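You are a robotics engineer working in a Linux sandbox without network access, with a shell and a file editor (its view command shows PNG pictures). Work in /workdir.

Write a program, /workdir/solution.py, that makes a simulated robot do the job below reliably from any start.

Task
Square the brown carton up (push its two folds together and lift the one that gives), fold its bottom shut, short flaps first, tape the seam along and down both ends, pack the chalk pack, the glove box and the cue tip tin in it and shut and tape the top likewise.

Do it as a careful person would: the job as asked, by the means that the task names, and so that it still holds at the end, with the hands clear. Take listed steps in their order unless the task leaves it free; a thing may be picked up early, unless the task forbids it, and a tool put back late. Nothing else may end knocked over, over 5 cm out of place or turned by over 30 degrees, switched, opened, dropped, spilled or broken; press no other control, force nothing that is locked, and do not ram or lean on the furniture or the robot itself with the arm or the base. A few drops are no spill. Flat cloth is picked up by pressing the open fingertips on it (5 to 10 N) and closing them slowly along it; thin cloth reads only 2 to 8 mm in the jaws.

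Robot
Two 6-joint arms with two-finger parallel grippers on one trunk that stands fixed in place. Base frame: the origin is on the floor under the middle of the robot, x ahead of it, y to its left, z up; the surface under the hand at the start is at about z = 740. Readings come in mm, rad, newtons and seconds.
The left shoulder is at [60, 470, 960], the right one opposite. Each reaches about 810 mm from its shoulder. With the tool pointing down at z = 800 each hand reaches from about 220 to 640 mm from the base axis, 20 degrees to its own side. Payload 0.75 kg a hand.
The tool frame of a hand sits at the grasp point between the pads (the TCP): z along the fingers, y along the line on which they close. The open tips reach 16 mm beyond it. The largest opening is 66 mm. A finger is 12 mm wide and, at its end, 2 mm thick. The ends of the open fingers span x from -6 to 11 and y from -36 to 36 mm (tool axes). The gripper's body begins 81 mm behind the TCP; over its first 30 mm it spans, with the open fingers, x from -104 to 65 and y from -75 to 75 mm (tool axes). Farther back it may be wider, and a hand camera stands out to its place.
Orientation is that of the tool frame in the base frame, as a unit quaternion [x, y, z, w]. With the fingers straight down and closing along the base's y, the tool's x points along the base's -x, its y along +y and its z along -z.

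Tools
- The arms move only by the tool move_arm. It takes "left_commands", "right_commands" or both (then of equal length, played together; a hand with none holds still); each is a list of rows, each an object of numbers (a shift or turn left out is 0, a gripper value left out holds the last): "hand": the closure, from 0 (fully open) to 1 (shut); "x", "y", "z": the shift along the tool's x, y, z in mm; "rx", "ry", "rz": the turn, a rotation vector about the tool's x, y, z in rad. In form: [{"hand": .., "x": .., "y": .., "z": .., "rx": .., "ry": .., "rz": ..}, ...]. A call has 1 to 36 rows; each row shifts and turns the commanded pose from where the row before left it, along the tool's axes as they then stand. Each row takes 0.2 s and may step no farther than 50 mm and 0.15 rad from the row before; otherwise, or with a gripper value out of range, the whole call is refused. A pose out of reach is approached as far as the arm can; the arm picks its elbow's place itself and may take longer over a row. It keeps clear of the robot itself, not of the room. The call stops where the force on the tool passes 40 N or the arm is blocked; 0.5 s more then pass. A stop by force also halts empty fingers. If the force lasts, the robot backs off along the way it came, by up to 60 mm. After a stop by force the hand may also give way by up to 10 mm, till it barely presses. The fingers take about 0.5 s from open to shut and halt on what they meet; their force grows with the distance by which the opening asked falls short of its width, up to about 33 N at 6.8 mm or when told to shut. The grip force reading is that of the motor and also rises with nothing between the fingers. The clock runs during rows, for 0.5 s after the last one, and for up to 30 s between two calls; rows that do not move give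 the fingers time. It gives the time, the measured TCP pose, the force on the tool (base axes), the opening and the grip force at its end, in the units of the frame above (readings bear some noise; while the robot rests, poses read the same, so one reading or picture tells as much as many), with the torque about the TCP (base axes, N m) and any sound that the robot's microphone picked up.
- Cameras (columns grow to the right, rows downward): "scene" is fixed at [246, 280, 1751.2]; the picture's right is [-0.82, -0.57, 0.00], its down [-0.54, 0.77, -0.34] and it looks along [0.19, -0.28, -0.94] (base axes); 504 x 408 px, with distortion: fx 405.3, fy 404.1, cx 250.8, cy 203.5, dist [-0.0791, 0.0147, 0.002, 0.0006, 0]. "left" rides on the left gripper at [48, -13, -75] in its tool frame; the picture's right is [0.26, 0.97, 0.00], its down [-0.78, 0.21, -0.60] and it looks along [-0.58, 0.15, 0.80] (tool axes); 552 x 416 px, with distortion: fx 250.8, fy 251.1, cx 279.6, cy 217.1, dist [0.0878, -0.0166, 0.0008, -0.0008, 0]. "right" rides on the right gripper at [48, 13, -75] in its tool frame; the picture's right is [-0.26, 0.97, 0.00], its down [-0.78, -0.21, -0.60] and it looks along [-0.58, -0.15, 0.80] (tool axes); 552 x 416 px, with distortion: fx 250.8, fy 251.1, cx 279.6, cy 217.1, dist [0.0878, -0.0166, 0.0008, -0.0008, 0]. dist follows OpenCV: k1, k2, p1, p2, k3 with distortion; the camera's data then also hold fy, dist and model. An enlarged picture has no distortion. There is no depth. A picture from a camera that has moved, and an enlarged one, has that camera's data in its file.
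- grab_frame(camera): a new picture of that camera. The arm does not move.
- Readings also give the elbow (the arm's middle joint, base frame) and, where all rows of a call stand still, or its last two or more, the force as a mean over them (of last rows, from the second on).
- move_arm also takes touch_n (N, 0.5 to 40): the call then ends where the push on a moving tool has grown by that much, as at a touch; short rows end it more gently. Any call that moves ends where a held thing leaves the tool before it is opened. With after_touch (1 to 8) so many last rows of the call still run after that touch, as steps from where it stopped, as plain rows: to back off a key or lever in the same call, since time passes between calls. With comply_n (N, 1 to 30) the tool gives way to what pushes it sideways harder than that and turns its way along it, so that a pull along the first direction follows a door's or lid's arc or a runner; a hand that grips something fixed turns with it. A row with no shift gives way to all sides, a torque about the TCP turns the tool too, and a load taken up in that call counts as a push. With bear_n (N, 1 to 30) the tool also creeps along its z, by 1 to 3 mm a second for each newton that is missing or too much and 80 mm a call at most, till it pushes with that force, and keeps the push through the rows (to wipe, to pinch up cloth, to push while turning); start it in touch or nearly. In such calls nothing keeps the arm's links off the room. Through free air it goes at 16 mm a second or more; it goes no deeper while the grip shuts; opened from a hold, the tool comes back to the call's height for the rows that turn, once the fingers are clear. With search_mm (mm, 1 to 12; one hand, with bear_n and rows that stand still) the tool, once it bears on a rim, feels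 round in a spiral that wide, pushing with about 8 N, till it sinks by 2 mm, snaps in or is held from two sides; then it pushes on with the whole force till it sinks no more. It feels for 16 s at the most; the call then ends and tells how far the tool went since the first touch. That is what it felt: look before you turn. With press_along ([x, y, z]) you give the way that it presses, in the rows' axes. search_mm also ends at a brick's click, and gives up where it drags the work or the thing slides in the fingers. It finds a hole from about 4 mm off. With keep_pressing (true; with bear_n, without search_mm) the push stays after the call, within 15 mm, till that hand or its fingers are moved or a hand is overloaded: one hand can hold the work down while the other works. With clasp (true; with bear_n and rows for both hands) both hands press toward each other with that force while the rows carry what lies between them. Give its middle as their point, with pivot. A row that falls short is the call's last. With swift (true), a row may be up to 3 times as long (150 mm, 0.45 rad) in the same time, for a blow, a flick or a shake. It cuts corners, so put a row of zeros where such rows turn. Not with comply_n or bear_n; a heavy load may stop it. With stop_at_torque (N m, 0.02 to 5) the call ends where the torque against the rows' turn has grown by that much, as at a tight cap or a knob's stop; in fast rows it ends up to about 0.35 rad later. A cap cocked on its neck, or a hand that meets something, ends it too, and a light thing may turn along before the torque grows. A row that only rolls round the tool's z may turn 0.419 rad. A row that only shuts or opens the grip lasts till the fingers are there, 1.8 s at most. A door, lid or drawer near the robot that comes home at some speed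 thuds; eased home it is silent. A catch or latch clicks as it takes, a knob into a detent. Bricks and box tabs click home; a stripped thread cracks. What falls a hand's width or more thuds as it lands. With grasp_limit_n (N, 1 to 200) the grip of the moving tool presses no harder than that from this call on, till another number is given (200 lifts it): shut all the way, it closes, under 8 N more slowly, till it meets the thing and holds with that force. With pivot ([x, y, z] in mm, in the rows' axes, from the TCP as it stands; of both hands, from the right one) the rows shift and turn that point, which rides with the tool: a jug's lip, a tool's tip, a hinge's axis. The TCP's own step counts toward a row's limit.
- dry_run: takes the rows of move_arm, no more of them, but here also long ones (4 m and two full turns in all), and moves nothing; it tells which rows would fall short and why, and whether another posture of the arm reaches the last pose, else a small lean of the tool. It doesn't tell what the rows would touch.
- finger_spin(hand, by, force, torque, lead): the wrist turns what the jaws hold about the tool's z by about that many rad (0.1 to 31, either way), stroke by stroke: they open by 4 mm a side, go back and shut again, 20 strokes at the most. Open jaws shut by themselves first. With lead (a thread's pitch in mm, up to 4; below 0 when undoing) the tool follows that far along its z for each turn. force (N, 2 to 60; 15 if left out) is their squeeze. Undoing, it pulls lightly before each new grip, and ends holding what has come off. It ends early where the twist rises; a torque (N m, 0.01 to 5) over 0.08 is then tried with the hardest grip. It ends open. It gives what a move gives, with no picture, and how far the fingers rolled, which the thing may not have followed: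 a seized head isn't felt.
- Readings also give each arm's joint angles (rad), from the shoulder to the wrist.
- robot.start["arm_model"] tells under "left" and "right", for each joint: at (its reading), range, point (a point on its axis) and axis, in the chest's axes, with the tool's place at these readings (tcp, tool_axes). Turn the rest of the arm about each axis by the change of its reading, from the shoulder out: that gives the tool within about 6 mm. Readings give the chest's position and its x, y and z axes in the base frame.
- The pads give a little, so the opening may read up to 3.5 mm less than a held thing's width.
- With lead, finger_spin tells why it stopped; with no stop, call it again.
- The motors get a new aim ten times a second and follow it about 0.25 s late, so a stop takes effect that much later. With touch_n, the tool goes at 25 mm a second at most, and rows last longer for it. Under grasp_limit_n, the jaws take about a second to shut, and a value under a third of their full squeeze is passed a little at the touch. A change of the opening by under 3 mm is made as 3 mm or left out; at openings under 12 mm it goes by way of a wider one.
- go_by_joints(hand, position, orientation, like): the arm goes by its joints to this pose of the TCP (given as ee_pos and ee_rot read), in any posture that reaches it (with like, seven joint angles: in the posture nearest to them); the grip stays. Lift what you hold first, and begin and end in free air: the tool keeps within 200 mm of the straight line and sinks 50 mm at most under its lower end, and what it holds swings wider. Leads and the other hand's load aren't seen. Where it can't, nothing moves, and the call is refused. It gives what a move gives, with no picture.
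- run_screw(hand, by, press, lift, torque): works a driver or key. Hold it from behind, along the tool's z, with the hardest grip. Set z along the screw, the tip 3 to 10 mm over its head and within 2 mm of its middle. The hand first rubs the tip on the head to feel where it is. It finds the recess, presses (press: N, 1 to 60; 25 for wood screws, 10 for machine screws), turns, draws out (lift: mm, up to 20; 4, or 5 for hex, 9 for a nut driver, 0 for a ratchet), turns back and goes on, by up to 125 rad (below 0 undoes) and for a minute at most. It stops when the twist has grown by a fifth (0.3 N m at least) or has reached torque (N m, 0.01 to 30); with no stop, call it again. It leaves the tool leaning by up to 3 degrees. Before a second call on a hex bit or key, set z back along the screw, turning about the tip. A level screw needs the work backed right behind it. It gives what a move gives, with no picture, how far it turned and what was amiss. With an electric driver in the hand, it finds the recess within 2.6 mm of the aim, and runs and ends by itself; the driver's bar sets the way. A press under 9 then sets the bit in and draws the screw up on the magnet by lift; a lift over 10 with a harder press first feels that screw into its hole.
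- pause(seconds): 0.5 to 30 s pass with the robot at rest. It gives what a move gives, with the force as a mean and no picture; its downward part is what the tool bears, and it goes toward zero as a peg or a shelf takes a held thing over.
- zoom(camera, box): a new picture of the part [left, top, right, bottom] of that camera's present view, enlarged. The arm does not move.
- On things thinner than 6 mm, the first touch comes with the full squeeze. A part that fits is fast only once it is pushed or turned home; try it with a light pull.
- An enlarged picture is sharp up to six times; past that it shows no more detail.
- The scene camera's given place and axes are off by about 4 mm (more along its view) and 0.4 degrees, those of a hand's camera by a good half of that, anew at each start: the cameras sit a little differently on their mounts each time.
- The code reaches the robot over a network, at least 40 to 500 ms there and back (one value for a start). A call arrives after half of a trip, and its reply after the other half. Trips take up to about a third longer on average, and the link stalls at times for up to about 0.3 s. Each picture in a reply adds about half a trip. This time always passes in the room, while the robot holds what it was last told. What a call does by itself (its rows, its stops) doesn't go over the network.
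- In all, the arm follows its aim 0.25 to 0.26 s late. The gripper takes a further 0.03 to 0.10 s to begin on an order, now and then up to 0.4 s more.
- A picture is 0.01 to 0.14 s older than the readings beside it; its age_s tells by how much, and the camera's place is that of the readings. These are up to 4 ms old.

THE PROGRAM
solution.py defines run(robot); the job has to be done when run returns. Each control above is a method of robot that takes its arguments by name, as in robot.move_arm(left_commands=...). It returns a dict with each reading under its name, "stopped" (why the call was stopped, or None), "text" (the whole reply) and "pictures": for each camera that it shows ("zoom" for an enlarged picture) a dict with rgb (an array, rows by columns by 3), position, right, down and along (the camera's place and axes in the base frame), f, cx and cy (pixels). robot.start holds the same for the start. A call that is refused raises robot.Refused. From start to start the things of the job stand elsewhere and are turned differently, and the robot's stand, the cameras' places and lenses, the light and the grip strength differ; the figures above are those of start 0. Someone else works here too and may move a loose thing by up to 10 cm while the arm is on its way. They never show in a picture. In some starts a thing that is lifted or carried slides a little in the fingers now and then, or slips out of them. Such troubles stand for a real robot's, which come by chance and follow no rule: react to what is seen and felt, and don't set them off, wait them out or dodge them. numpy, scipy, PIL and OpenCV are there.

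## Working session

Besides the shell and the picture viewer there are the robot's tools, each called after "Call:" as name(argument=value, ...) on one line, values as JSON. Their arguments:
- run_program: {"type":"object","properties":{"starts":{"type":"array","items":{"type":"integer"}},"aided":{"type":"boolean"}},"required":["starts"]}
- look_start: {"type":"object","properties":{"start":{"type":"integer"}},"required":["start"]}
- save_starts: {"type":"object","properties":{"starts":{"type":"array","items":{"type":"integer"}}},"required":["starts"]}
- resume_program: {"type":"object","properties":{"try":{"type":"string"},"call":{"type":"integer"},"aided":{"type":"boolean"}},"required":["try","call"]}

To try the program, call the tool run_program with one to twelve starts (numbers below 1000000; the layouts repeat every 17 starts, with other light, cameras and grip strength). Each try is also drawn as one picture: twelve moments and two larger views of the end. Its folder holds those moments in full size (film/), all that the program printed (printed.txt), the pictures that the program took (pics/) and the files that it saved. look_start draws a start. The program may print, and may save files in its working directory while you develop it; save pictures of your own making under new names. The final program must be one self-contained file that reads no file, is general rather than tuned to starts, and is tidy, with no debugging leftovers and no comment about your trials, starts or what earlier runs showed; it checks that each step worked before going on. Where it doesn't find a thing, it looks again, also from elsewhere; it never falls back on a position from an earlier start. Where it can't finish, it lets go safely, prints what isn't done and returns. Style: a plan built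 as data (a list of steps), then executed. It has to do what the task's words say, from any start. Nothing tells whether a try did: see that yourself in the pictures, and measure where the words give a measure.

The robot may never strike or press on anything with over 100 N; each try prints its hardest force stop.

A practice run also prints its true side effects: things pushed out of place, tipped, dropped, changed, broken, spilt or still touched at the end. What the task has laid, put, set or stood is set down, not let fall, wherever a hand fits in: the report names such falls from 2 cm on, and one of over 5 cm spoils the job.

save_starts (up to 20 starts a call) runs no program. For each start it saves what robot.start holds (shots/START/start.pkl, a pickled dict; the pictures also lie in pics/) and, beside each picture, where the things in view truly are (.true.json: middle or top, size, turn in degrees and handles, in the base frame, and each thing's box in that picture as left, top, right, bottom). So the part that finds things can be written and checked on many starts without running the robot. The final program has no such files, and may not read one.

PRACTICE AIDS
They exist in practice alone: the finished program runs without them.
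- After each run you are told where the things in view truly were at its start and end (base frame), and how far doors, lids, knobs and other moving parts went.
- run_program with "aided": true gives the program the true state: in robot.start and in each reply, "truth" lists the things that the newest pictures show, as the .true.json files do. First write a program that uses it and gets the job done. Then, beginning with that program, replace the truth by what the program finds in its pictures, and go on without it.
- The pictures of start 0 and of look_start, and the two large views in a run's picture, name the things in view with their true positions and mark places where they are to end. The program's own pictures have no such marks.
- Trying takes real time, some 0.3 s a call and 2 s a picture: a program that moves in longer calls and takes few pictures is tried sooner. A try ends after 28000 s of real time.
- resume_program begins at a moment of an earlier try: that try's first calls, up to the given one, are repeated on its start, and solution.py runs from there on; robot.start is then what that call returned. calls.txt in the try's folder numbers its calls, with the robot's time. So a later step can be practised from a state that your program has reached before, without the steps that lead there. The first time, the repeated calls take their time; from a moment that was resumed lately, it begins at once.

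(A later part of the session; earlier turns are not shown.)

```bash
cd /workdir && cat src/p3_job.py src/p4_steps.py src/p7_tape.py src/p9_plan.py
```

```text
# ---------------------------------------------------------------- moving and looking

def mirrored(*points):
    return [(x, s * y, z) for x, y, z in points for s in (1, -1)]


HAND_POINTS = np.array(mirrored((-6, 35, 16), (11, 35, 16), (0, 41, -3), (0, 49, -25), (0, 62, -65), (22, 75, -85),
                                (-22, 75, -85), (-60, 30, -85), (-104, 30, -85), (-104, 30, -130), (65, 30, -72),
                                (0, 35, -200)), float)
LOOKOUTS = {"left": ((265, 235), (345, 300), (225, 170)), "right": ((265, -325), (345, -380), (225, -235))}
WORK_SPOT = np.array([410.0, -50, 820])


def camera_mount(hand):
    """The place and the axes (right, down, along) of a hand's camera in its tool frame."""
    s = SIDE[hand]
    return np.array([48.0, -13 * s, -75]), frame([-0.577, 0.153 * s, 0.802], [0.256 * s, 0.967, 0])


def gaze(hand, eye, target, right=None):
    """The aim that puts a hand's camera at `eye` with the target in the part of the picture clear of the fingers."""
    place, axes = camera_mount(hand)
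    line = np.asarray(target, float) - eye
    right = cross(Z, np.asarray(target) - shoulder(hand)) if right is None else right
    R = frame(line, right) @ turn(-X * 17) @ axes.T
    return Aim(eye - R @ place, R)


def room_left(points, floor, back=630):
    """How far points keep from the floor height, the leaflet at the back and the robot's platform."""
    x, _, z = points.T
    return min((z - floor).min(), (back + 0.3 * (z - TABLE) - x).min(), np.maximum(x - 195, z - 855).min())


class Job:
    """The robot, its arms and what is known of the things on the table."""

    def __init__(self, robot):
        self.robot = robot
        self.arms = {hand: Arm(hand, robot.start) for hand in SIDE}
        self.trims = {"scene": np.zeros(6), "left": np.zeros(12), "right": np.zeros(12)}
        self.greys = {camera: [] for camera in self.trims}
        self.scene = None
        self.carton = Carton(LYING, np.array([400.0, -60, 0]), 2.0)
        self.things = {}
        self.packed = []
        self.gun_home = self.mount = None
        self.held = {}
        self.sounds = ""

    def take(self, reply):
        if "left_ee_pos" in reply:
            for arm in self.arms.values():
                arm.read(reply)
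        self.sounds += " ".join(str(value) for key, value in reply.items() if "sound" in key)
        return reply

    def wait(self, seconds):
        self.take(self.robot.pause(seconds=seconds))

    def play(self, paths, **options):
        """Runs one aim a row for each hand given; a stop on the way is a setback."""
        n = max(map(len, paths.values()))
        for first in range(0, n, 36):
            try:
                rows = {hand + "_commands": [self.arms[hand].row(path[min(i, len(path) - 1)])
                                             for i in range(first, min(n, first + 36))] for hand, path in paths.items()}
                stopped = self.take(self.robot.move_arm(**rows, **options))["stopped"]
            except (Setback, self.robot.Refused) as trouble:
                stopped = str(trouble)
            if stopped:
                for hand in paths:
                    self.arms[hand].restart()
                raise Setback(f"a move was stopped: {stopped}")

    def move(self, step=35, hold=0, **aims):
        """Straight moves through the aims of one hand or of both in step; `step` is in mm a row, per leg."""
        aims = {hand: v if isinstance(v, list) else [v] for hand, v in aims.items()}
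        steps = step if isinstance(step, tuple) else (step,)
        paths, here = {hand: [] for hand in aims}, {hand: self.arms[hand].aim for hand in aims}
        for leg in range(max(map(len, aims.values()))):
            there = {hand: v[min(leg, len(v) - 1)] for hand, v in aims.items()}
            n = max(here[hand].rows_to(there[hand], steps[min(leg, len(steps) - 1)]) for hand in aims)
            for hand in aims:
                paths[hand] += [here[hand].towards(there[hand], k / n) for k in range(1, n + 1)]
            here = there
        self.play({hand: path + path[-1:] * hold for hand, path in paths.items()})

    def grip(self, hand, closure, rows=4, **options):
        self.play({hand: [self.arms[hand].aim.but(grip=closure)] * rows}, **options)

    def hand_points(self, hand, q):
        p, R = forward(hand, q)
        return p + np.vstack([HAND_POINTS, self.arms[hand].carried]) @ R.T

    def route(self, hand, goal, others):
        """A path by the joints to the goal, raised as far as it takes to keep clear of everything."""
        arm, carton = self.arms[hand], self.carton.shape()
        start, end = arm.q, arm.joints_for(goal)
        if arm.margin(end) < -3:
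            raise Setback(f"the {hand} arm cannot reach {np.round(goal.tcp)}")

        def clearance(q):
            points = self.hand_points(hand, q)
            apart = np.linalg.norm(points[:, None] - others, axis=2).min(initial=999) - 60
            return min(room_left(points, TABLE + 50), carton.distance(points) - 10, apart)

        def raised(q, lift):
            return q - lift * np.array([0, 1, -0.4, 0, 0, 0])

        def fill(stops):
            path = []
            for a, b in zip(stops, stops[1:]):
                poses = [Aim(*forward(hand, a + (b - a) * t)) for t in np.linspace(0, 1, 9)]
                span = max(max(norm(v.p - u.p) / 36, angle_between(u.R, v.R) / 7) for u, v in zip(poses, poses[1:]))
                n = int(np.ceil(max(8 * span, np.abs(b - a).max() / 0.2, 1)))
                path += [a + (b - a) * k / n for k in range(1, n + 1)]
            return path

        enough, best = min(20, clearance(start) - 2, clearance(end) - 2), (-np.inf, [])
        for up, over in ((0, 0), (0, 0.2), (0.2, 0), (0.2, 0.2), (0, 0.45), (0.45, 0), (0.45, 0.45), (0.75, 0.75)):
            path = fill([start] + [raised(start, up)] * bool(up) + [raised(end, over)] * bool(over) + [end])
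            best = max(best, (min(map(clearance, path)), path), key=lambda option: option[0])
            if best[0] >= enough:
                break
        return [Aim(*forward(hand, q), grip=goal.grip) for q in best[1][:-1]] + [goal]

    def travel(self, **goals):
        """Free moves of one hand or both to their goals."""
        still = [self.hand_points(hand, arm.q) for hand, arm in self.arms.items() if hand not in goals]
        others = np.vstack(still + [np.zeros((0, 3))])
        self.play({hand: self.route(hand, goal, others) for hand, goal in goals.items()})

    def free_hands(self):
        return [hand for hand in SIDE if hand not in self.held]

    def look_out(self, target=WORK_SPOT, choice=0):
        height = min(target[2] + 390, 1240)
        goals = {hand: gaze(hand, np.array([*LOOKOUTS[hand][choice], height]), target).but(grip=0) for hand in self.free_hands()}
        goals = {hand: goal for hand, goal in goals.items()
                 if np.abs(self.arms[hand].joints_for(goal) - self.arms[hand].q).max() > 0.05}
        if goals:
            self.travel(**goals)

    def view(self, camera, box=None):
        """A new view from a camera, whole or enlarged."""
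        if box is None:
            picture = self.take(self.robot.grab_frame(camera=camera))["pictures"][camera]
            grey = table_grey(picture["rgb"])
            self.greys[camera] += [] if grey is None else [grey]
        else:
            picture = self.take(self.robot.zoom(camera=camera, box=box))["pictures"]["zoom"]
        white = np.median(self.greys[camera] or [np.full(3, 135.0)], 0)
        view = View(camera, picture, white, self.arms[camera].read_q if camera in SIDE else None)
        view.C, view.R = view.corrected(self.trims[camera])
        if camera == "scene" and box is None:
            self.scene = view
        return view

    def views(self, target, radius, hands):
        """Views from the hands as they stand, and from the scene camera enlarged round the target."""
        middle = self.scene.project(target)
        half = radius * self.scene.f / norm(target - self.scene.C) * self.scene.size / self.scene.size[1]
        low, high = np.maximum(middle - half, 0), np.minimum(middle + half, self.scene.size)
        scene = [self.view("scene", [int(v) for v in (*low, *high)])] if (high - low > 20).all() else []
        return scene + [self.view(hand) for hand in hands]

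    def carton_middle(self):
        c = self.carton
        if c.stance == LYING:
            return c.point(0, -75 * cos(c.skew), TABLE + 75 * sin(c.skew))
        return c.point(0, 0, c.crease - 40)

    def glance_at_carton(self):
        """The carton as it shows from where the hands are, or None."""
        return find_carton(self.views(self.carton_middle(), 250, self.free_hands()), self.carton)

    def locate_carton(self):
        for choice in range(3):
            self.look_out(self.carton_middle(), choice)
            found = self.glance_at_carton()
            if found:
                self.carton = found
                return found
        raise Setback("the carton is not to be seen as it should be")

    def approach_carton(self, hovers):
        """Brings the hands to their hovers by the carton, and follows it if it has been moved meanwhile."""
        for _ in range(4):
            goals = hovers(self.carton)
            self.travel(**goals)
            found = self.glance_at_carton()
            if found and norm(found.pose - self.carton.pose) < 4:
                return self.carton
            before = self.carton
            if norm(self.locate_carton().pose - before.pose) < 4:
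                self.travel(**hovers(self.carton))
                return self.carton
        raise Setback("the carton does not stay put")

    def locate(self, names, hand):
        """Finds loose things, looking with one hand from place after place until all are seen."""
        middle = np.array([470.0, 200 if hand == "left" else -460, TABLE])
        missing = list(names)
        for dx, dy, height in ((-120, 0, 380), (-20, 110, 330), (-170, -90, 330), (-80, -70, 300), (-160, 150, 300)):
            eye = middle + [dx, dy * SIDE[hand], height]
            self.travel(**{hand: gaze(hand, eye, middle + [0, dy * SIDE[hand] / 2, 0]).but(grip=0)})
            views = self.views(middle, 270, [hand])
            for name in list(missing):
                found = find_thing(views, name, self.things.get(name))
                if found is not None:
                    self.things[name] = found
                    missing.remove(name)
            if not missing:
                return
        raise Setback("not to be seen: " + ", ".join(missing))

    def withdraw(self):
        """Takes all pushes off and backs the hands out along their fingers and upwards."""
        for hand, arm in self.arms.items():
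            aim = Aim(*arm.pose())
            if aim.p[2] > TABLE + 300:
                continue
            for back, up in ((50, 70), (0, 90), (80, 20), (30, 20)):
                path = [aim, aim.but(Z * up / 4 - aim.R[:, 2] * back / 2), aim.but(Z * up - aim.R[:, 2] * back)]
                if arm.ease(path) > 0:
                    self.move(12, **{hand: path})
                    break


# ---------------------------------------------------------------- calibration

def survey_postures(job, hand, count, random):
    """Varied, safe postures from which a hand's camera sees the flat carton, in a short order."""
    arm, target, found = job.arms[hand], job.carton_middle(), []
    for _ in range(20000):
        rise = random.uniform(38, 90)
        line = heading(random.uniform(0, 360)) * cos(rise) + Z * sin(rise)
        aim = gaze(hand, target + line * random.uniform(260, 400), target, random.normal(size=3))
        q = arm.joints_for(aim)
        points = job.hand_points(hand, q)
        if arm.margin(q) > 9 and abs(q[3]) < 2.3 and room_left(points, TABLE + 60) > 30 \
                and (points[:, 1] * SIDE[hand]).min() > -160:
            found.append((q, aim))
            if len(found) == count:
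                break
    q = arm.q
    while found:
        found.sort(key=lambda option: np.abs((option[0] - q) * [2, 2, 2, 1, 1, 0.6]).max())
        q, aim = found.pop(0)
        yield aim


def calibrate(job):
    """Looks at the flat carton from many sides to learn how far joints and cameras are misread."""
    random = np.random.default_rng(len(job.greys["left"]))
    aside = {hand: gaze(hand, np.array([260.0, 520 * s, 1120]), [400, 380 * s, TABLE]).but(grip=0) for hand, s in SIDE.items()}
    job.travel(**aside)
    job.view("scene")

    def overview():
        views = [job.view("scene")] + job.views(job.carton_middle(), 300, ())
        found = find_carton(views, job.carton)
        if not found:
            job.look_out()
            found = job.glance_at_carton()
            job.travel(**aside)
        if not found:
            raise Setback("the flat carton is not to be seen")
        return views[-1], found

    scene, job.carton = overview()
    shape = job.carton.shape()
    seen = [(scene, refine([scene], lambda x: job.carton.given(x).shape(), CARD, job.carton.numbers(),
                           (10, 10, 5) + (0.01,) * 5).matches[0])]
    for hand in SIDE:
        own = []
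        for aim in survey_postures(job, hand, 18, random):
            job.travel(**{hand: aim})
            view = job.view(hand)
            match = edges_of(view, shape)
            own += [(view, match)] if match else []
        job.travel(**{hand: aside[hand]})
        if len(own) < 9:
            raise Setback(f"the {hand} camera saw too little of the carton")
        seen += own
    if norm(overview()[1].pose - job.carton.pose) > 3:
        raise Setback("the carton was moved during the survey")
    pose, trims, residual = fit_trims(*zip(*seen), job.carton)
    if residual > 0.45:
        raise Setback("the views of the carton disagree")
    job.carton.pose, job.trims = pose, trims
    for hand, arm in job.arms.items():
        arm.trim(np.radians(trims[hand][6:]))


# ---------------------------------------------------------------- the tape gun

HANDLE = np.array([-38.0, -17, GUN_MIDDLE - 2])
ROLLER = np.array([142.0, -51, GUN_MIDDLE])
HANDLE_WIDTH = 24

Mount = namedtuple("Mount", "axes origin")


def gun_grasp(pose):
    ahead = heading(pose[2])
    place = turn(Z * pose[2]) @ HANDLE + [pose[0], pose[1], TABLE]
    return Aim(place, frame(leaning(ahead, 8), -ahead), grip=closure_for(50))


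def mount_gun(job, mount):
    """Notes how the gun sits in the right hand's tool frame."""
    arm = job.arms["right"]
    job.held["right"], job.mount = GUN, mount
    arm.weight, arm.weight_at = 4.0, mount.origin + mount.axes @ [10, -5, GUN_MIDDLE]
    arm.carried = np.array([[-153, -17, 28], [154, -51, 4], [154, -51, 53], [36, 63, 4], [36, 63, 53], [90, 9, 4]]) \
        @ mount.axes.T + mount.origin


def slipped(mount, droop, slide):
    """The mount after the gun has turned and slid between the pads."""
    turning = turn(-Y * droop).T
    return Mount(turning @ mount.axes, turning @ mount.origin + turning @ mount.axes @ slide)


def holding_gun(job, roller, ahead, lean, push=ZERO):
    """The aim that has the roller there, rolling against `ahead` with the handle leaning that way."""
    down, right = leaning(ahead, lean), cross(ahead, Z)
    axes = np.column_stack([down, cross(right, down), right])
    return Aim(roller, axes @ job.mount.axes.T, push, 1, job.mount.origin + job.mount.axes @ ROLLER)


def take_gun(job):
    """Takes the tape gun by the front of its handle."""
    if "right" in job.held:
        return
    for _ in range(4):
        job.locate([GUN], "right")
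        pose = job.things[GUN]
        aim = gun_grasp(pose)
        job.travel(right=backed(aim, 130))
        seen = find_thing(job.views(aim.p, 200, ["right"]), GUN, pose)
        if seen is not None and norm(seen - pose) < 13:
            break
    else:
        raise Setback("the tape gun does not stay put")
    job.gun_home = pose if job.gun_home is None else job.gun_home
    job.move((25, 8), 1, right=[backed(aim, 45), aim])
    job.grip("right", 1, 5, grasp_limit_n=200)
    if not holds(job, "right", HANDLE_WIDTH):
        raise Setback("the tape gun's handle is not between the fingers")
    p, R = job.arms["right"].pose()
    mount_gun(job, slipped(Mount(R.T @ turn(Z * pose[2]), R.T @ ([pose[0], pose[1], TABLE] - p)), 20, ZERO))
    job.move((8, 20), right=[aim.but(Z * 90, grip=1), aim.but(Z * 220, grip=1)])


def measure_gun(job):
    """Shows the gun to the left camera to learn how it has settled in the grip."""
    shape, colour = Boxes.of(GUN_PARTS + TAPE_SPAN), KINDS[GUN].colour
    for way in (-45, -30, -55):
        ahead, roller = heading(way), np.array([470.0, -240, 1000])
        middle = roller + Z * 130
        job.travel(right=holding_gun(job, roller, ahead, 0), left=gaze("left", middle - ahead * 330 + Z * 20, middle).but(grip=0))
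        if not holds(job, "right", HANDLE_WIDTH):
            raise Setback("the tape gun has slipped out of the hand")
        p, R = job.arms["right"].pose()
        views = job.views(middle, 220, ["left"])
        for view in views:
            view.dusk = -1

        def build(x):
            mount = slipped(job.mount, x[0], np.array(x[1:]))
            return shape.placed(R @ mount.axes, p + R @ mount.origin)

        x, _ = climb(views, build, colour, np.zeros(4), (8, 4, 0, 0), 4)
        fit = refine(views, build, colour, x, (10, 6, 1.5, 2.5), spacing=6, nudge=0.8)
        if fit.edges >= 40 and fit.share > 0.6 and fit.doubt[0] < 1.2:
            mount_gun(job, slipped(job.mount, fit.x[0], fit.x[1:]))
            return
    raise Setback("the tape gun is not to be seen in the hand")


def return_gun(job):
    """Lays the tape gun down where it was taken."""
    if "right" not in job.held:
        return
    home = job.gun_home
    axes = turn(Z * home[2])
    aim = Aim(axes @ HANDLE + [home[0], home[1], TABLE], axes @ job.mount.axes.T, grip=1,
              at=job.mount.origin + job.mount.axes @ HANDLE)
    job.travel(right=aim.but(Z * 130))
    job.move((20, 6), right=[aim.but(Z * 50), aim.but(Z * 4)])
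    job.arms["right"].weight = 0.0
    job.move(3, 2, right=aim.but(-Z * 2))
    release(job, "right", 50)
    job.move((10, 25), right=[backed(aim.but(grip=None), 40), backed(aim.but(grip=None), 120)])
    job.locate([GUN], "right")
    if norm(job.things[GUN][:2] - home[:2]) > 25 or abs(wrap(job.things[GUN][2] - home[2])) > 15:
        raise Setback("the tape gun is not back in its place")
    job.gun_home = None


# ---------------------------------------------------------------- taping

# The roller's way: along the seam, over the shut flaps, the handle's lean, and the push along and down.
UP_THE_FAR_END = ((142, 30, 30, 0, 0), (140, -20, 22, 0, 0), (136, -52, 13, 0, 0), (126, -52, 13, 0, 0), (125.5, -52, 13, -7, 0),
                  (125.5, -28, 19, -7, 0), (125.5, -8, 24, -6, 0), (124, 6, 26, -2, -1), (116, 17, 27, 0, -1), (104, 15, 26, 0, 0),
                  (99, 12, 26, -1, 9), (55, 12, 24, -1, 10))
ALONG_THE_SEAM = ((-70, 12, 49, -1, 10),)
DOWN_THE_NEAR_END = ((-102, 12, 51, -1, 10), (-112, 11, 52, 0, 5), (-122, 6, 52, 0, 1), (-126, -5, 53, 2, 0),
                     (-125.5, -14, 53, 7, 0), (-125.5, -62, 52, 7, 0))
CUTTING = ((-125.5, -60, 44, 5, 0), (-131, -58, 30, 4, 0))
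CLEAR_OF_THE_END = ((-145, -52, 32, 0, 0), (-155, -20, 34, 0, 0), (-155, 60, 34, 0, 0))


def roller_aims(job, c, way):
    ahead = c.axes[0]
    return [holding_gun(job, c.point(along, 0, c.crease + BOARD / 2 + height), ahead, lean, ahead * forth - Z * down)
            for along, height, lean, forth, down in way]


def straddle(c, height, down=0.0, forth=0.0):
    """The open left fingers, one on each long flap."""
    way = heading(c.pose[2] - 40)
    return Aim(c.point(-32, 0, c.crease + BOARD / 2 + height), frame(leaning(way, 45), way), c.axes[0] * forth - Z * down, 0,
               np.array([-5, 0, 16.0]))


def steadier(c, height, down=0.0, forth=0.0):
    """The shut left fingers, on the seam behind the gun."""
    way = heading(c.pose[2] - 100)
    return Aim(c.point(50, 0, c.crease + BOARD / 2 + height), frame(leaning(way, 40), -way), c.axes[0] * forth - Z * down, 1,
               np.array([5, 0, 16.0]))


def lay_tape(job):
    """Shuts the long flaps with the left hand and runs the gun up the far end, along the seam and down the near end."""
    job.carton = facing(job.carton, X)
    c = job.approach_carton(lambda c: {"left": straddle(c, 85), "right": roller_aims(job, c, [(142, 70, 34, 0, 0)])[0]})
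    job.move((15, 7), left=[straddle(c, 50), straddle(c, 20, 9), straddle(c, 0, 18)])
    if job.arms["left"].error()[2] > 8:
        raise Setback("the long flaps do not shut")
    job.carton = replace(c, flaps=(90, 90, 90, 90))
    job.sounds = ""
    way = roller_aims(job, c, UP_THE_FAR_END)
    job.move((20, 15, 12, 5), right=way[:4])
    job.move(6, left=[straddle(c, 0, 18, -0.7 * aim.push @ c.axes[0]) for aim in way[4:]], right=way[4:])
    aside = steadier(c, 90).but(c.axes[1] * 110 - c.axes[0] * 30)
    job.move((8, 10, 20, 30), left=[straddle(c, 0), straddle(c, 18), straddle(c, 50).but(c.axes[1] * 90), aside])
    job.move(8, right=roller_aims(job, c, ALONG_THE_SEAM))
    job.move((30, 20, 6), left=[steadier(c, 70).but(c.axes[1] * 70), steadier(c, 15), steadier(c, 0), steadier(c, 0, 20)])
    way = roller_aims(job, c, DOWN_THE_NEAR_END + CUTTING)
    job.move(6, left=[steadier(c, 0, 20, -0.7 * aim.push @ c.axes[0]) for aim in way], right=way)
    job.move((6, 12, 20), left=steadier(c, 0, 20), right=roller_aims(job, c, CLEAR_OF_THE_END))
    job.move((8, 25), left=[steadier(c, 0), steadier(c, 90).but(c.axes[1] * 60)])


# ---------------------------------------------------------------- the plan

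Step = namedtuple("Step", "title action arguments")

PLAN = [Step(title, action, arguments) for title, action, *arguments in (
    ("learn how the arms and cameras are misread", calibrate),
    ("clear the work area", clear_work_area),
    ("square the carton up", square),
    ("stand it bottom up", tumble, onto_its_top, Carton(INVERTED, FOLDING_POSE)),
    ("fold the bottom's short flaps", fold_short_flaps),
    ("turn the seam to the tape gun's hand", swing, TAPING_POSE),
    ("fold the bottom's long flaps", fold_long_flaps),
)]
ATTEMPTS = 4


def carry_out(job, step):
    for _ in range(ATTEMPTS):
        try:
            step.action(job, *step.arguments)
            return True
        except Setback as setback:
            print(f"Setback in '{step.title}': {setback}")
            recover(job)
    return False


def run(robot):
    job = Job(robot)
    for i, step in enumerate(PLAN):
        if not carry_out(job, step):
            give_up(job)
            print("Not done: " + "; ".join(s.title for s in PLAN[i:]))
            return
    print("The carton is packed and taped.")
```

```bash
cd /workdir && cat src/p5_items.py src/p6_carton.py
```

```text
# ---------------------------------------------------------------- loose things

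ITEMS = (TIN, GLOVE, CHALK)
PACKING_POSE = np.array([400.0, -20, 0])
PACKING_TILT = 28
FLOOR = 2 * BOARD

Grasp = namedtuple("Grasp", "aim way tilt roll along")


def closure_for(opening):
    return max(0.0, 1 - opening / 66)


def body_of(name, pose):
    """A plain box round a loose thing."""
    size = KINDS[name].size
    return on_table(Boxes.of(drum((0, 0, 12), 25.5, 24, 4) if name == TIN else block((0, 0, size[2] / 2), size)), pose)


def grasp_on(name, pose, way, tilt, roll=0, along=0):
    """A grasp across a thing, the fingertips leaning along it in the direction `way`, the camera below."""
    ahead, size = heading(way), KINDS[name].size
    height = max(size[2] - 6, 23) + 28 * sin(abs(roll))
    p = np.array([pose[0], pose[1], TABLE + height]) + ahead * along
    R = turn(ahead * roll) @ frame(leaning(ahead, tilt), -ahead)
    return Grasp(Aim(p, R, grip=closure_for(size[1] + 16)), way, tilt, roll, along)


def backed(aim, distance):
    return aim.but(-aim.R[:, 2] * distance)


def grasp_room(job, name, aim, carton):
    """How freely the left hand gets to a grasp and away: the least of joint margin and clearance."""
    arm = job.arms["left"]
    ease = arm.ease([backed(aim, 100), aim, aim.but(Z * 40), backed(aim.but(Z * 40), 70)])
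    if ease < 0:
        return ease
    points = aim.p + HAND_POINTS @ aim.R.T
    sweep = np.vstack([points, points + Z * 40] + [points - aim.R[:, 2] * d for d in (15, 50, 100)])
    others = [body_of(other, job.things[other]) for other in ITEMS if other != name and other not in job.packed]
    return min([ease, room_left(points[4:], TABLE, max(630, aim.p[0] + 50)), carton.distance(sweep) - 6]
               + [other.distance(sweep) for other in others])


def ways_along(name, pose):
    return range(0, 360, 15) if name == TIN else (pose[2], pose[2] + 180)


def packing_grasp(job, name, pose, carton):
    """The grasp by which a thing lying there can go straight into the carton, or None."""
    grasps = [grasp_on(name, pose, way, PACKING_TILT, 0, 0 if name == TIN else 16) for way in ways_along(name, pose)]
    rooms = [min(grasp_room(job, name, g.aim, carton), 12) - abs(wrap(g.way + 50)) / 100 for g in grasps]
    return grasps[int(np.argmax(rooms))] if max(rooms) > 3 else None


def shifting_grasp(job, name, pose, carton):
    """The plainest grasp that reaches a thing, or None."""
    reach = -(KINDS[name].size[0] / 2 - 26)
    grasps = [grasp_on(name, pose, way, tilt, roll, along) for way in ways_along(name, pose)
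              for tilt in (10, 20, 30, 40, 50) for roll in ((0,) if name == TIN else (0, 8, -8, 16, -16, 24, -24))
              for along in {0, reach}]
    grasps.sort(key=lambda g: abs(g.tilt - 20) / 2 + abs(g.roll) - g.along / 2 + abs(wrap(g.way + 40)) / 20)
    for least in (5, 1):
        for grasp in grasps:
            if grasp_room(job, name, grasp.aim, carton) > least:
                return grasp
    return None


def holds(job, hand, width):
    return width - 7 < job.arms[hand].opening < width + 4


def pick_up(job, name, choose):
    """Takes a thing with the left hand after a last look from close by; gives the grasp, or None if there is none."""
    for _ in range(5):
        pose = job.things[name]
        grasp = choose(job, name, pose, job.carton.shape())
        if grasp is None:
            return None
        job.travel(left=backed(grasp.aim, 100))
        seen = find_thing(job.views(grasp.aim.p, 130, ["left"]), name, pose)
        if seen is None:
            job.locate([name], "left")
            continue
        seen[2] = pose[2] + wrap(seen[2] - pose[2], 180)
        job.things[name] = seen
        if norm(seen - pose) > 10:
            continue
        grasp = grasp_on(name, seen, grasp.way + seen[2] - pose[2], *grasp[2:])
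        job.move((25, 8), 1, left=[backed(grasp.aim, 35), grasp.aim])
        job.grip("left", 1, grasp_limit_n=25)
        if holds(job, "left", KINDS[name].size[1]):
            job.arms["left"].weight = 0.6
            job.arms["left"].carried = (body_of(name, seen).corners().reshape(-1, 3) - grasp.aim.p) @ grasp.aim.R
            job.held["left"] = name
            lifted = grasp.aim.but(Z * 40, grip=1)
            job.move((10, 20), left=[lifted, backed(lifted, 70)])
            if holds(job, "left", KINDS[name].size[1]):
                return grasp
        release(job, "left", 66)
        job.withdraw()
        job.locate([name], "left")
    raise Setback(f"the {name} could not be taken")


def release(job, hand, opening):
    arm = job.arms[hand]
    job.held.pop(hand, None)
    arm.weight, arm.carried = 0.0, np.zeros((0, 3))
    job.grip(hand, closure_for(opening))


def in_the_way(job, name, pose):
    """Whether a thing lies where the carton is to be squared, turned and packed."""
    corners = body_of(name, pose).corners().reshape(-1, 3)
    near_fold = job.carton.stance == LYING and any(abs(a) < 110 and b < 175 for a, b in map(job.carton.local, corners))
    return near_fold or ((corners[:, 0] < 600) & (corners[:, 1] < 165)).any()


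def open_carton():
    return Carton(UPRIGHT, PACKING_POSE, flaps=(-35, 0, -35, 0)).shape()


def lies_ready(job, name, pose):
    return not in_the_way(job, name, pose) and packing_grasp(job, name, pose, open_carton()) is not None


def free_spot(job, name, grasp):
    """The nearest handy place for a thing held so, and the aim that sets it down there."""
    others = [body_of(other, job.things[other]) for other in ITEMS if other != name and other not in job.packed]
    spots = [np.array([x, y, way]) for x in range(310, 531, 30) for y in range(220, 431, 30) for way in (-60, -30, 0, -90)]
    spots.sort(key=lambda s: norm(s[:2] - job.things[name][:2]) + abs(wrap(s[2] - grasp.way)))
    for gap in (45, 25):
        for spot in spots:
            corners = body_of(name, spot).corners().reshape(-1, 3)
            outline = np.vstack([corners, (corners + np.roll(corners, 2, 0)) / 2, (corners + np.roll(corners, 4, 0)) / 2])
            if all(other.distance(outline) > gap for other in others) and lies_ready(job, name, spot):
                aim = grasp_on(name, spot, spot[2], grasp.tilt, 0, grasp.along).aim.but(Z * 20 * sin(abs(grasp.roll)), grip=1)
                if grasp_room(job, name, aim, job.carton.shape()) > 3:
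                    return spot.astype(float), aim
    raise Setback(f"there is no room to put the {name} aside")


def put_aside(job, name):
    """Moves a thing to a handy place; False if it cannot be grasped where it lies."""
    grasp = pick_up(job, name, shifting_grasp)
    if grasp is None:
        return False
    spot, aim = free_spot(job, name, grasp)
    job.travel(left=backed(aim.but(Z * 40), 70))
    job.move((20, 10, 4), 1, left=[aim.but(Z * 40), aim.but(Z * 10), aim.but(-Z * 3)])
    release(job, "left", KINDS[name].size[1] + 16)
    job.move((10, 25), left=[backed(aim.but(grip=None), 35), backed(aim.but(grip=None), 100)])
    job.things[name] = spot
    return True


def clear_work_area(job):
    """Puts aside the things that lie in the way or out of easy reach."""
    for _ in range(6):
        job.locate(ITEMS, "left")
        awkward = [name for name in ITEMS if not lies_ready(job, name, job.things[name])]
        if not awkward:
            return
        awkward.sort(key=lambda name: norm(job.things[name][:2] - shoulder("left")[:2]))
        if not any(put_aside(job, name) for name in awkward):
            raise Setback("out of reach: " + ", ".join(awkward))
    raise Setback("the work area does not get clear")


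# ---------------------------------------------------------------- squaring and turning the carton

FOLDING_POSE = np.array([410.0, -30, 90])
TAPING_POSE = np.array([383.0, -87, 20])


def both(poses):
    """Turns a list of {hand: aim} into {hand: list of aims}."""
    return {hand: [pose[hand] for pose in poses] for hand in poses[0]}


def stopper(c, across, height, lean=24, push=ZERO):
    """The left fingertips, which stop the fold that stays on the table."""
    ahead, left = c.axes
    stretch = np.interp(norm(c.point(0, LENGTH / 2, 960) - shoulder("left")), [500, 560, 680], [-14, 0, 20])
    R = turn(-left * stretch) @ frame(leaning(-left, lean), -ahead)
    return Aim(c.point(0, across, TABLE + height), R, push, 1, np.array([0, -2, 16.0]))


def lifter(c, skew, push=ZERO):
    """The right fingers, a little apart: the lower tip meets the flat fold, later the corner nests between both."""
    ahead, left = c.axes
    lean, opening = np.interp(skew, [20, 85, 95, 135], [25, 40, 40, 22]), 24
    top = opening * min(1 / cos(lean), cos(lean) + sin(lean) * cos(skew) / sin(max(skew, 1)))
    nested = np.clip((skew - 20) / 50, 0, 1)
    at = np.array([2, opening / 2 - top * cos(lean), 16 - top * sin(lean) * nested])
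    fold = c.point(0, -LENGTH / 2 - WIDTH * cos(skew), TABLE + BOARD + WIDTH * sin(skew))
    outside = (Z - left * (1 + cos(skew))) * BOARD * nested
    return Aim(fold + outside, frame(leaning(left, lean), -ahead), push, closure_for(opening), at)


def squeeze(c, skew, rise=0.0, effort=1.0):
    """Both hands pushing the folds together along the carton's diagonal."""
    left = c.axes[1]
    line = unit(stopper(c, 110, BOARD).p - lifter(c, skew).p) * np.interp(skew, [10, 20, 45, 70], [15, 12, 7, 5]) * effort
    return {"left": stopper(c, 110, 0, 24 + skew / 5, -left * (line @ left) * min(1, (100 - skew) / 30) - Z),
            "right": lifter(c, skew, line - Z * np.interp(skew, [45, 88], [0, 11])).but(Z * rise)}


def spare_span(job):
    """How much farther apart the two hands are than they should be."""
    left, right = job.arms.values()
    return norm(left.aim.p + left.error() - right.aim.p - right.error()) - norm(left.aim.p - right.aim.p)


def pop_open(job, height):
    """Pushes the folds together, the free one at the seam between its two layers, and lifts it; True if it gives."""
    c = job.approach_carton(lambda c: {"left": stopper(c, 122, 60), "right": lifter(c, c.skew).but(Z * 55 - c.axes[1] * 15)})
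    left, arm = c.axes[1], job.arms["right"]
    aim, rise = lifter(c, c.skew).but(-left * 9), 0.0
    if c.skew < 10:
        job.move((12, 4), 1, left=stopper(c, 120, 0), right=[aim, replace(aim, p=aim.p * [1, 1, 0] + Z * TABLE, push=-Z * 3)])
        wanted = arm.aim.p[2] + arm.error()[2] + height + WIDTH * (sin(c.skew) - sin(2))
        rise = wanted - aim.p[2]
        for near in (3, 6):
            job.move(3, 1, left=stopper(c, 118 - near, 0, push=-Z), right=aim.but(left * near + Z * rise))
            rise += wanted - arm.aim.p[2] - arm.error()[2]
    else:
        job.move(12, left=stopper(c, 120, 0), right=aim)
    job.move(4, 1, **both([squeeze(c, c.skew, rise, 0.2), squeeze(c, c.skew, rise)]))
    path = [squeeze(c, skew, rise) for skew in (c.skew, 6, 10, 15, 20, 30, 40) if skew >= c.skew]
    if spare_span(job) > -15:
        job.move(9, 1, **both(path))
        if abs(spare_span(job)) < 12:
            return True
        job.move(12, **both(path[::-1] + [squeeze(c, c.skew, rise, 0.1)]))
    job.withdraw()
    return False


def square(job):
    """Opens the flat carton and bends it past square, so that it springs back to square."""
    if abs(job.locate_carton().skew - 90) < 5:
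        return
    if not any(pop_open(job, height) for height in (8, 10, 6.5, 9)):
        raise Setback("the fold does not give")
    c = job.carton
    left = c.axes[1]
    job.move(9, **both([squeeze(c, skew) for skew in (50, 60, 70, 80, 88) if skew > min(c.skew, 85)]))
    job.move(25, left=[stopper(c, 125, 40, 40), stopper(c, 170, 150, 30), stopper(c, 220, 200, 20)])
    job.move(10, right=[lifter(c, skew, left * side - Z * down) for skew, side, down in
                        ((95, 3.5, 14), (105, 2.5, 12), (115, 1.5, 9), (125, 0.5, 7), (135, 0, 6))])
    job.wait(10)
    job.move((15, 15, 10, 15, 35), right=[lifter(c, skew, -Z * down) for skew, down in ((120, 3), (105, 2), (92, 0))]
             + [lifter(c, 88).but(Z * up - left * up) for up in (30, 80)])
    job.carton = replace(c, skew=90.0)
    if abs(job.locate_carton().skew - 90) > 5:
        raise Setback(f"the carton stands at {job.carton.skew:.0f} degrees")


@dataclass
class Tumble:
    """A turn of the carton about the line between two hands that clasp it."""
    start: np.ndarray
    end: np.ndarray
    half: float
    above: float
    roll: float
    angle: float
    tilts: tuple
    height: object

    def hands(self, t, gap=0.0, push=0.0, lift=0.0):
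        x, y, yaw = self.start + (self.end - self.start) * t
        swivel = turn(Z * yaw)
        R = swivel @ turn(Y * self.angle * t)
        middle = np.array([x, y, TABLE + self.height(t) + lift])
        return {hand: Aim(middle + R @ [0, s * (self.half + gap), self.above],
                          swivel @ turn(X * s * np.interp(t, [0, 0.5, 1], self.tilts))
                          @ turn(Y * (self.roll + self.angle * t)) @ frame(-s * Y, -Z),
                          -s * push * R[:, 1], 0.25, Z * 16) for hand, s in SIDE.items()}

    def hovers(self):
        return self.hands(0, 45, lift=50)

    def perform(self, job, push):
        job.move((25, 8, 8), **both([self.hands(0, 22), self.hands(0), self.hands(0, push=push)]))
        job.move(20, **both([self.hands(t, push=push, lift=12) for t in np.linspace(0, 1, int(abs(self.angle) / 7) + 1)]))
        job.move((5, 8, 10, 35), **both([self.hands(1, push=push, lift=-2), self.hands(1, lift=-2), self.hands(1, 25),
                                         self.hands(1, 70, lift=60)]))


def onto_its_top(c):
    return Tumble(c.pose, FOLDING_POSE - [0, 0, 90], LENGTH / 2 + BOARD, 15, 10, 90, (12, 6, 0),
                  lambda t: 127 * sin(90 * t) + 78.5 * cos(90 * t))


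def onto_its_bottom(c):
    return Tumble(np.array([*c.pose[:2], wrap(c.pose[2], 180)]), PACKING_POSE, WIDTH / 2 + BOARD, -15, 190, -180, (22, 22, 25),
                  lambda t: max(114 * sin(180 * t) + depth * cos(180 * t) for depth in (MIDDLE[INVERTED], -MIDDLE[UPRIGHT])))


def tumble(job, plan, result):
    """Clasps the carton between both hands and turns it over into the stance of `result`."""
    job.locate_carton()
    if job.carton.stance == result.stance:
        return
    plan(job.approach_carton(lambda c: plan(c).hovers())).perform(job, 5)
    job.carton = replace(result)
    job.locate_carton()


def swing_path(c, pose, side, sense):
    """The aims of a hand that pinches a long flap (side -1 or 1) and draws the carton round to a pose."""
    angle = c.flaps[1 + side]
    path = []
    for t in np.linspace(0, 1, int(abs(pose[2] - c.pose[2]) / 7) + 2):
        now = replace(c, pose=c.pose + (pose - c.pose) * t)
        ahead, left = now.axes
        up = Z * cos(angle) - left * side * sin(angle)
        path.append(Aim(now.point(0, side * (WIDTH + BOARD) / 2, c.crease) + up * 57, frame(-up, ahead * sense)))
    return path


def best_swing(job, c, pose):
    options = [(hand, target, swing_path(c, target, side, sense)) for hand in SIDE for side in (1, -1) for sense in (1, -1)
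               for target in (np.array([*pose[:2], pose[2] + half]) for half in range(-720, 721, 180))
               if abs(target[2] - c.pose[2]) < 130]

    def merit(option):
        hand, target, path = option
        ease = job.arms[hand].ease([backed(path[0], 55)] + path + [backed(path[-1], 55)])
        return min(ease, 10) - abs(target[2] - c.pose[2]) / 100

    return max(options, key=merit)


def swing(job, pose):
    """Draws the standing carton round to a pose by one of its long flaps."""
    for _ in range(3):
        c = job.locate_carton()
        if norm(c.pose[:2] - pose[:2]) < 10 and abs(wrap(c.pose[2] - pose[2], 180)) < 3.5:
            return

        def hovers(c):
            hand, _, path = best_swing(job, c, pose)
            return {hand: backed(path[0], 55).but(grip=0.3)}

        hand, target, path = best_swing(job, job.approach_carton(hovers), pose)
        job.move(15, **{hand: path[0]})
        job.grip(hand, 1, 3, grasp_limit_n=200)
        job.move(12, **{hand: [aim.but(Z * 2) for aim in path[1:]]})
        job.grip(hand, 0.3, 3)
        job.move(20, **{hand: backed(path[-1], 55)})
        job.carton = replace(job.carton, pose=target)
    raise Setback("the carton does not come round")


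# ---------------------------------------------------------------- flaps

def facing(c, direction):
    """The same carton with its heading reversed, if need be, so that it runs along a direction."""
    if c.axes[0] @ direction > 0:
        return c
    return replace(c, pose=np.array([*c.pose[:2], wrap(c.pose[2] + 180)]), flaps=c.flaps[2:] + c.flaps[:2])


def on_flap(crease, out, angle, radius, off):
    """A point off a flap's outer face, and that face's normal."""
    normal = out * cos(angle) + Z * sin(angle)
    return crease + radius * (Z * cos(angle) - out * sin(angle)) + normal * (BOARD / 2 + off), normal


def short_flap_tips(c, angles, radius=45, off=0, effort=1):
    ahead, left = c.axes
    aims = {}
    for (hand, s), angle in zip(SIDE.items(), np.broadcast_to(angles, 2)):
        out = ahead * s
        p, normal = on_flap(c.point(s * (LENGTH + BOARD) / 2, -3, c.crease - LONG_CREASE + SHORT_CREASE), out, angle, radius, off)
        R = frame(leaning(-out, np.interp(angle, [0, 90, 140], [50, 25, 1])), -out) @ turn(Z * 55 * s)
        push = -normal * effort * np.interp(angle, [0, 50, 130, 155], [0, 3, 4.5, 7])
        aims[hand] = Aim(p, R, push, 1, np.array([np.interp(angle, [0, 60], [5, -5]), 0, 16]))
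    return aims


def fold_short_flaps(job):
    """Bends both short flaps far into the carton, so that they spring back to level."""
    job.carton = facing(job.carton, Y)

    def start(c):
        return np.minimum([c.flaps[1], c.flaps[3]], 60) - 5

    c = job.approach_carton(lambda c: short_flap_tips(c, start(c), 55, 40))
    job.move(12, **both([short_flap_tips(c, angles) for angles in np.linspace(start(c), 155, 14)]))
    job.wait(5)
    job.move((15,) * 5 + (30,), **both([short_flap_tips(c, angle, effort=(angle - 80) / 100) for angle in np.linspace(145, 80, 5)]
                                       + [short_flap_tips(c, 45, 110, 60, 0)]))
    job.carton = replace(c, flaps=(c.flaps[0], 88, c.flaps[2], 88))
    if min(job.locate_carton().flaps[1::2]) < 68:
        raise Setback("a short flap still stands up")


def long_flap_tips(c, angles, radius=55, off=0, effort=1):
    aims = {}
    for (hand, s), angle in zip(SIDE.items(), np.broadcast_to(angles, 2)):
        out = c.axes[1] * s
        p, normal = on_flap(c.point(0, s * (WIDTH + BOARD) / 2, c.crease), out, angle, radius, off)
        R = frame(leaning(-out, np.interp(angle, [-30, 0, 90], [75, 65, 50])), -out)
        push = -normal * effort * np.interp(angle, [-30, 0, 50, 80, 92], [0, 1, 4, 6, 9])
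        aims[hand] = Aim(p, R, push, 0.5, np.array([np.interp(angle, [0, 40], [5, -5]), 0, 16]))
    return aims


def fold_long_flaps(job):
    """Presses both long flaps down flat, so that they stay well over and one hand can shut them."""
    job.carton = facing(job.carton, X)

    def start(c):
        return np.array([c.flaps[2], c.flaps[0]]) - 5

    c = job.approach_carton(lambda c: long_flap_tips(c, start(c), 60, 50))
    first = np.linspace(start(c), max(start(c).max(), 10), 4)
    job.move(10, **both([long_flap_tips(c, angles) for angles in [*first, *np.linspace(first[-1], 92, 10)]]))
    job.wait(8)
    job.move((15, 15, 15, 30), **both([long_flap_tips(c, angle, effort=(angle - 50) / 60) for angle in (80, 65, 50)]
                                      + [long_flap_tips(c, 50, 70, 60, 0)]))
    job.carton = replace(c, flaps=(50, 88, 50, 88))
    if min(job.locate_carton().flaps[0::2]) < 40:
        raise Setback("a long flap springs back too far")


def spreading_tips(c, angle, lift=0.0):
    aims = {}
    for hand, s in SIDE.items():
        out = c.axes[1] * s
        p, normal = on_flap(c.point(0, s * (WIDTH + BOARD) / 2, c.crease), out, angle, 50, -BOARD)
        push = normal * np.interp(angle, [-55, -20, 0], [4, 3, 0])
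        aims[hand] = Aim(p + Z * lift, frame(leaning(-out, 20), -out), push, 1, np.array([-6, 0, 14.0]))
    return aims


def spread_long_flaps(job):
    """Bends the long flaps outwards to make room for the hand."""
    job.carton = facing(job.carton, X)
    c = job.approach_carton(lambda c: spreading_tips(c, 16, 70))
    job.move((15, 8), **both([spreading_tips(c, angle) for angle in np.linspace(16, -58, 9)]))
    job.wait(5)
    job.move((12, 12, 25), **both([spreading_tips(c, -30), spreading_tips(c, -5), spreading_tips(c, -5, 80)]))
    job.carton = replace(c, flaps=(-30, c.flaps[1], -30, c.flaps[3]))
    if max(job.locate_carton().flaps[0::2]) > -20:
        raise Setback("a long flap does not stay spread")
```

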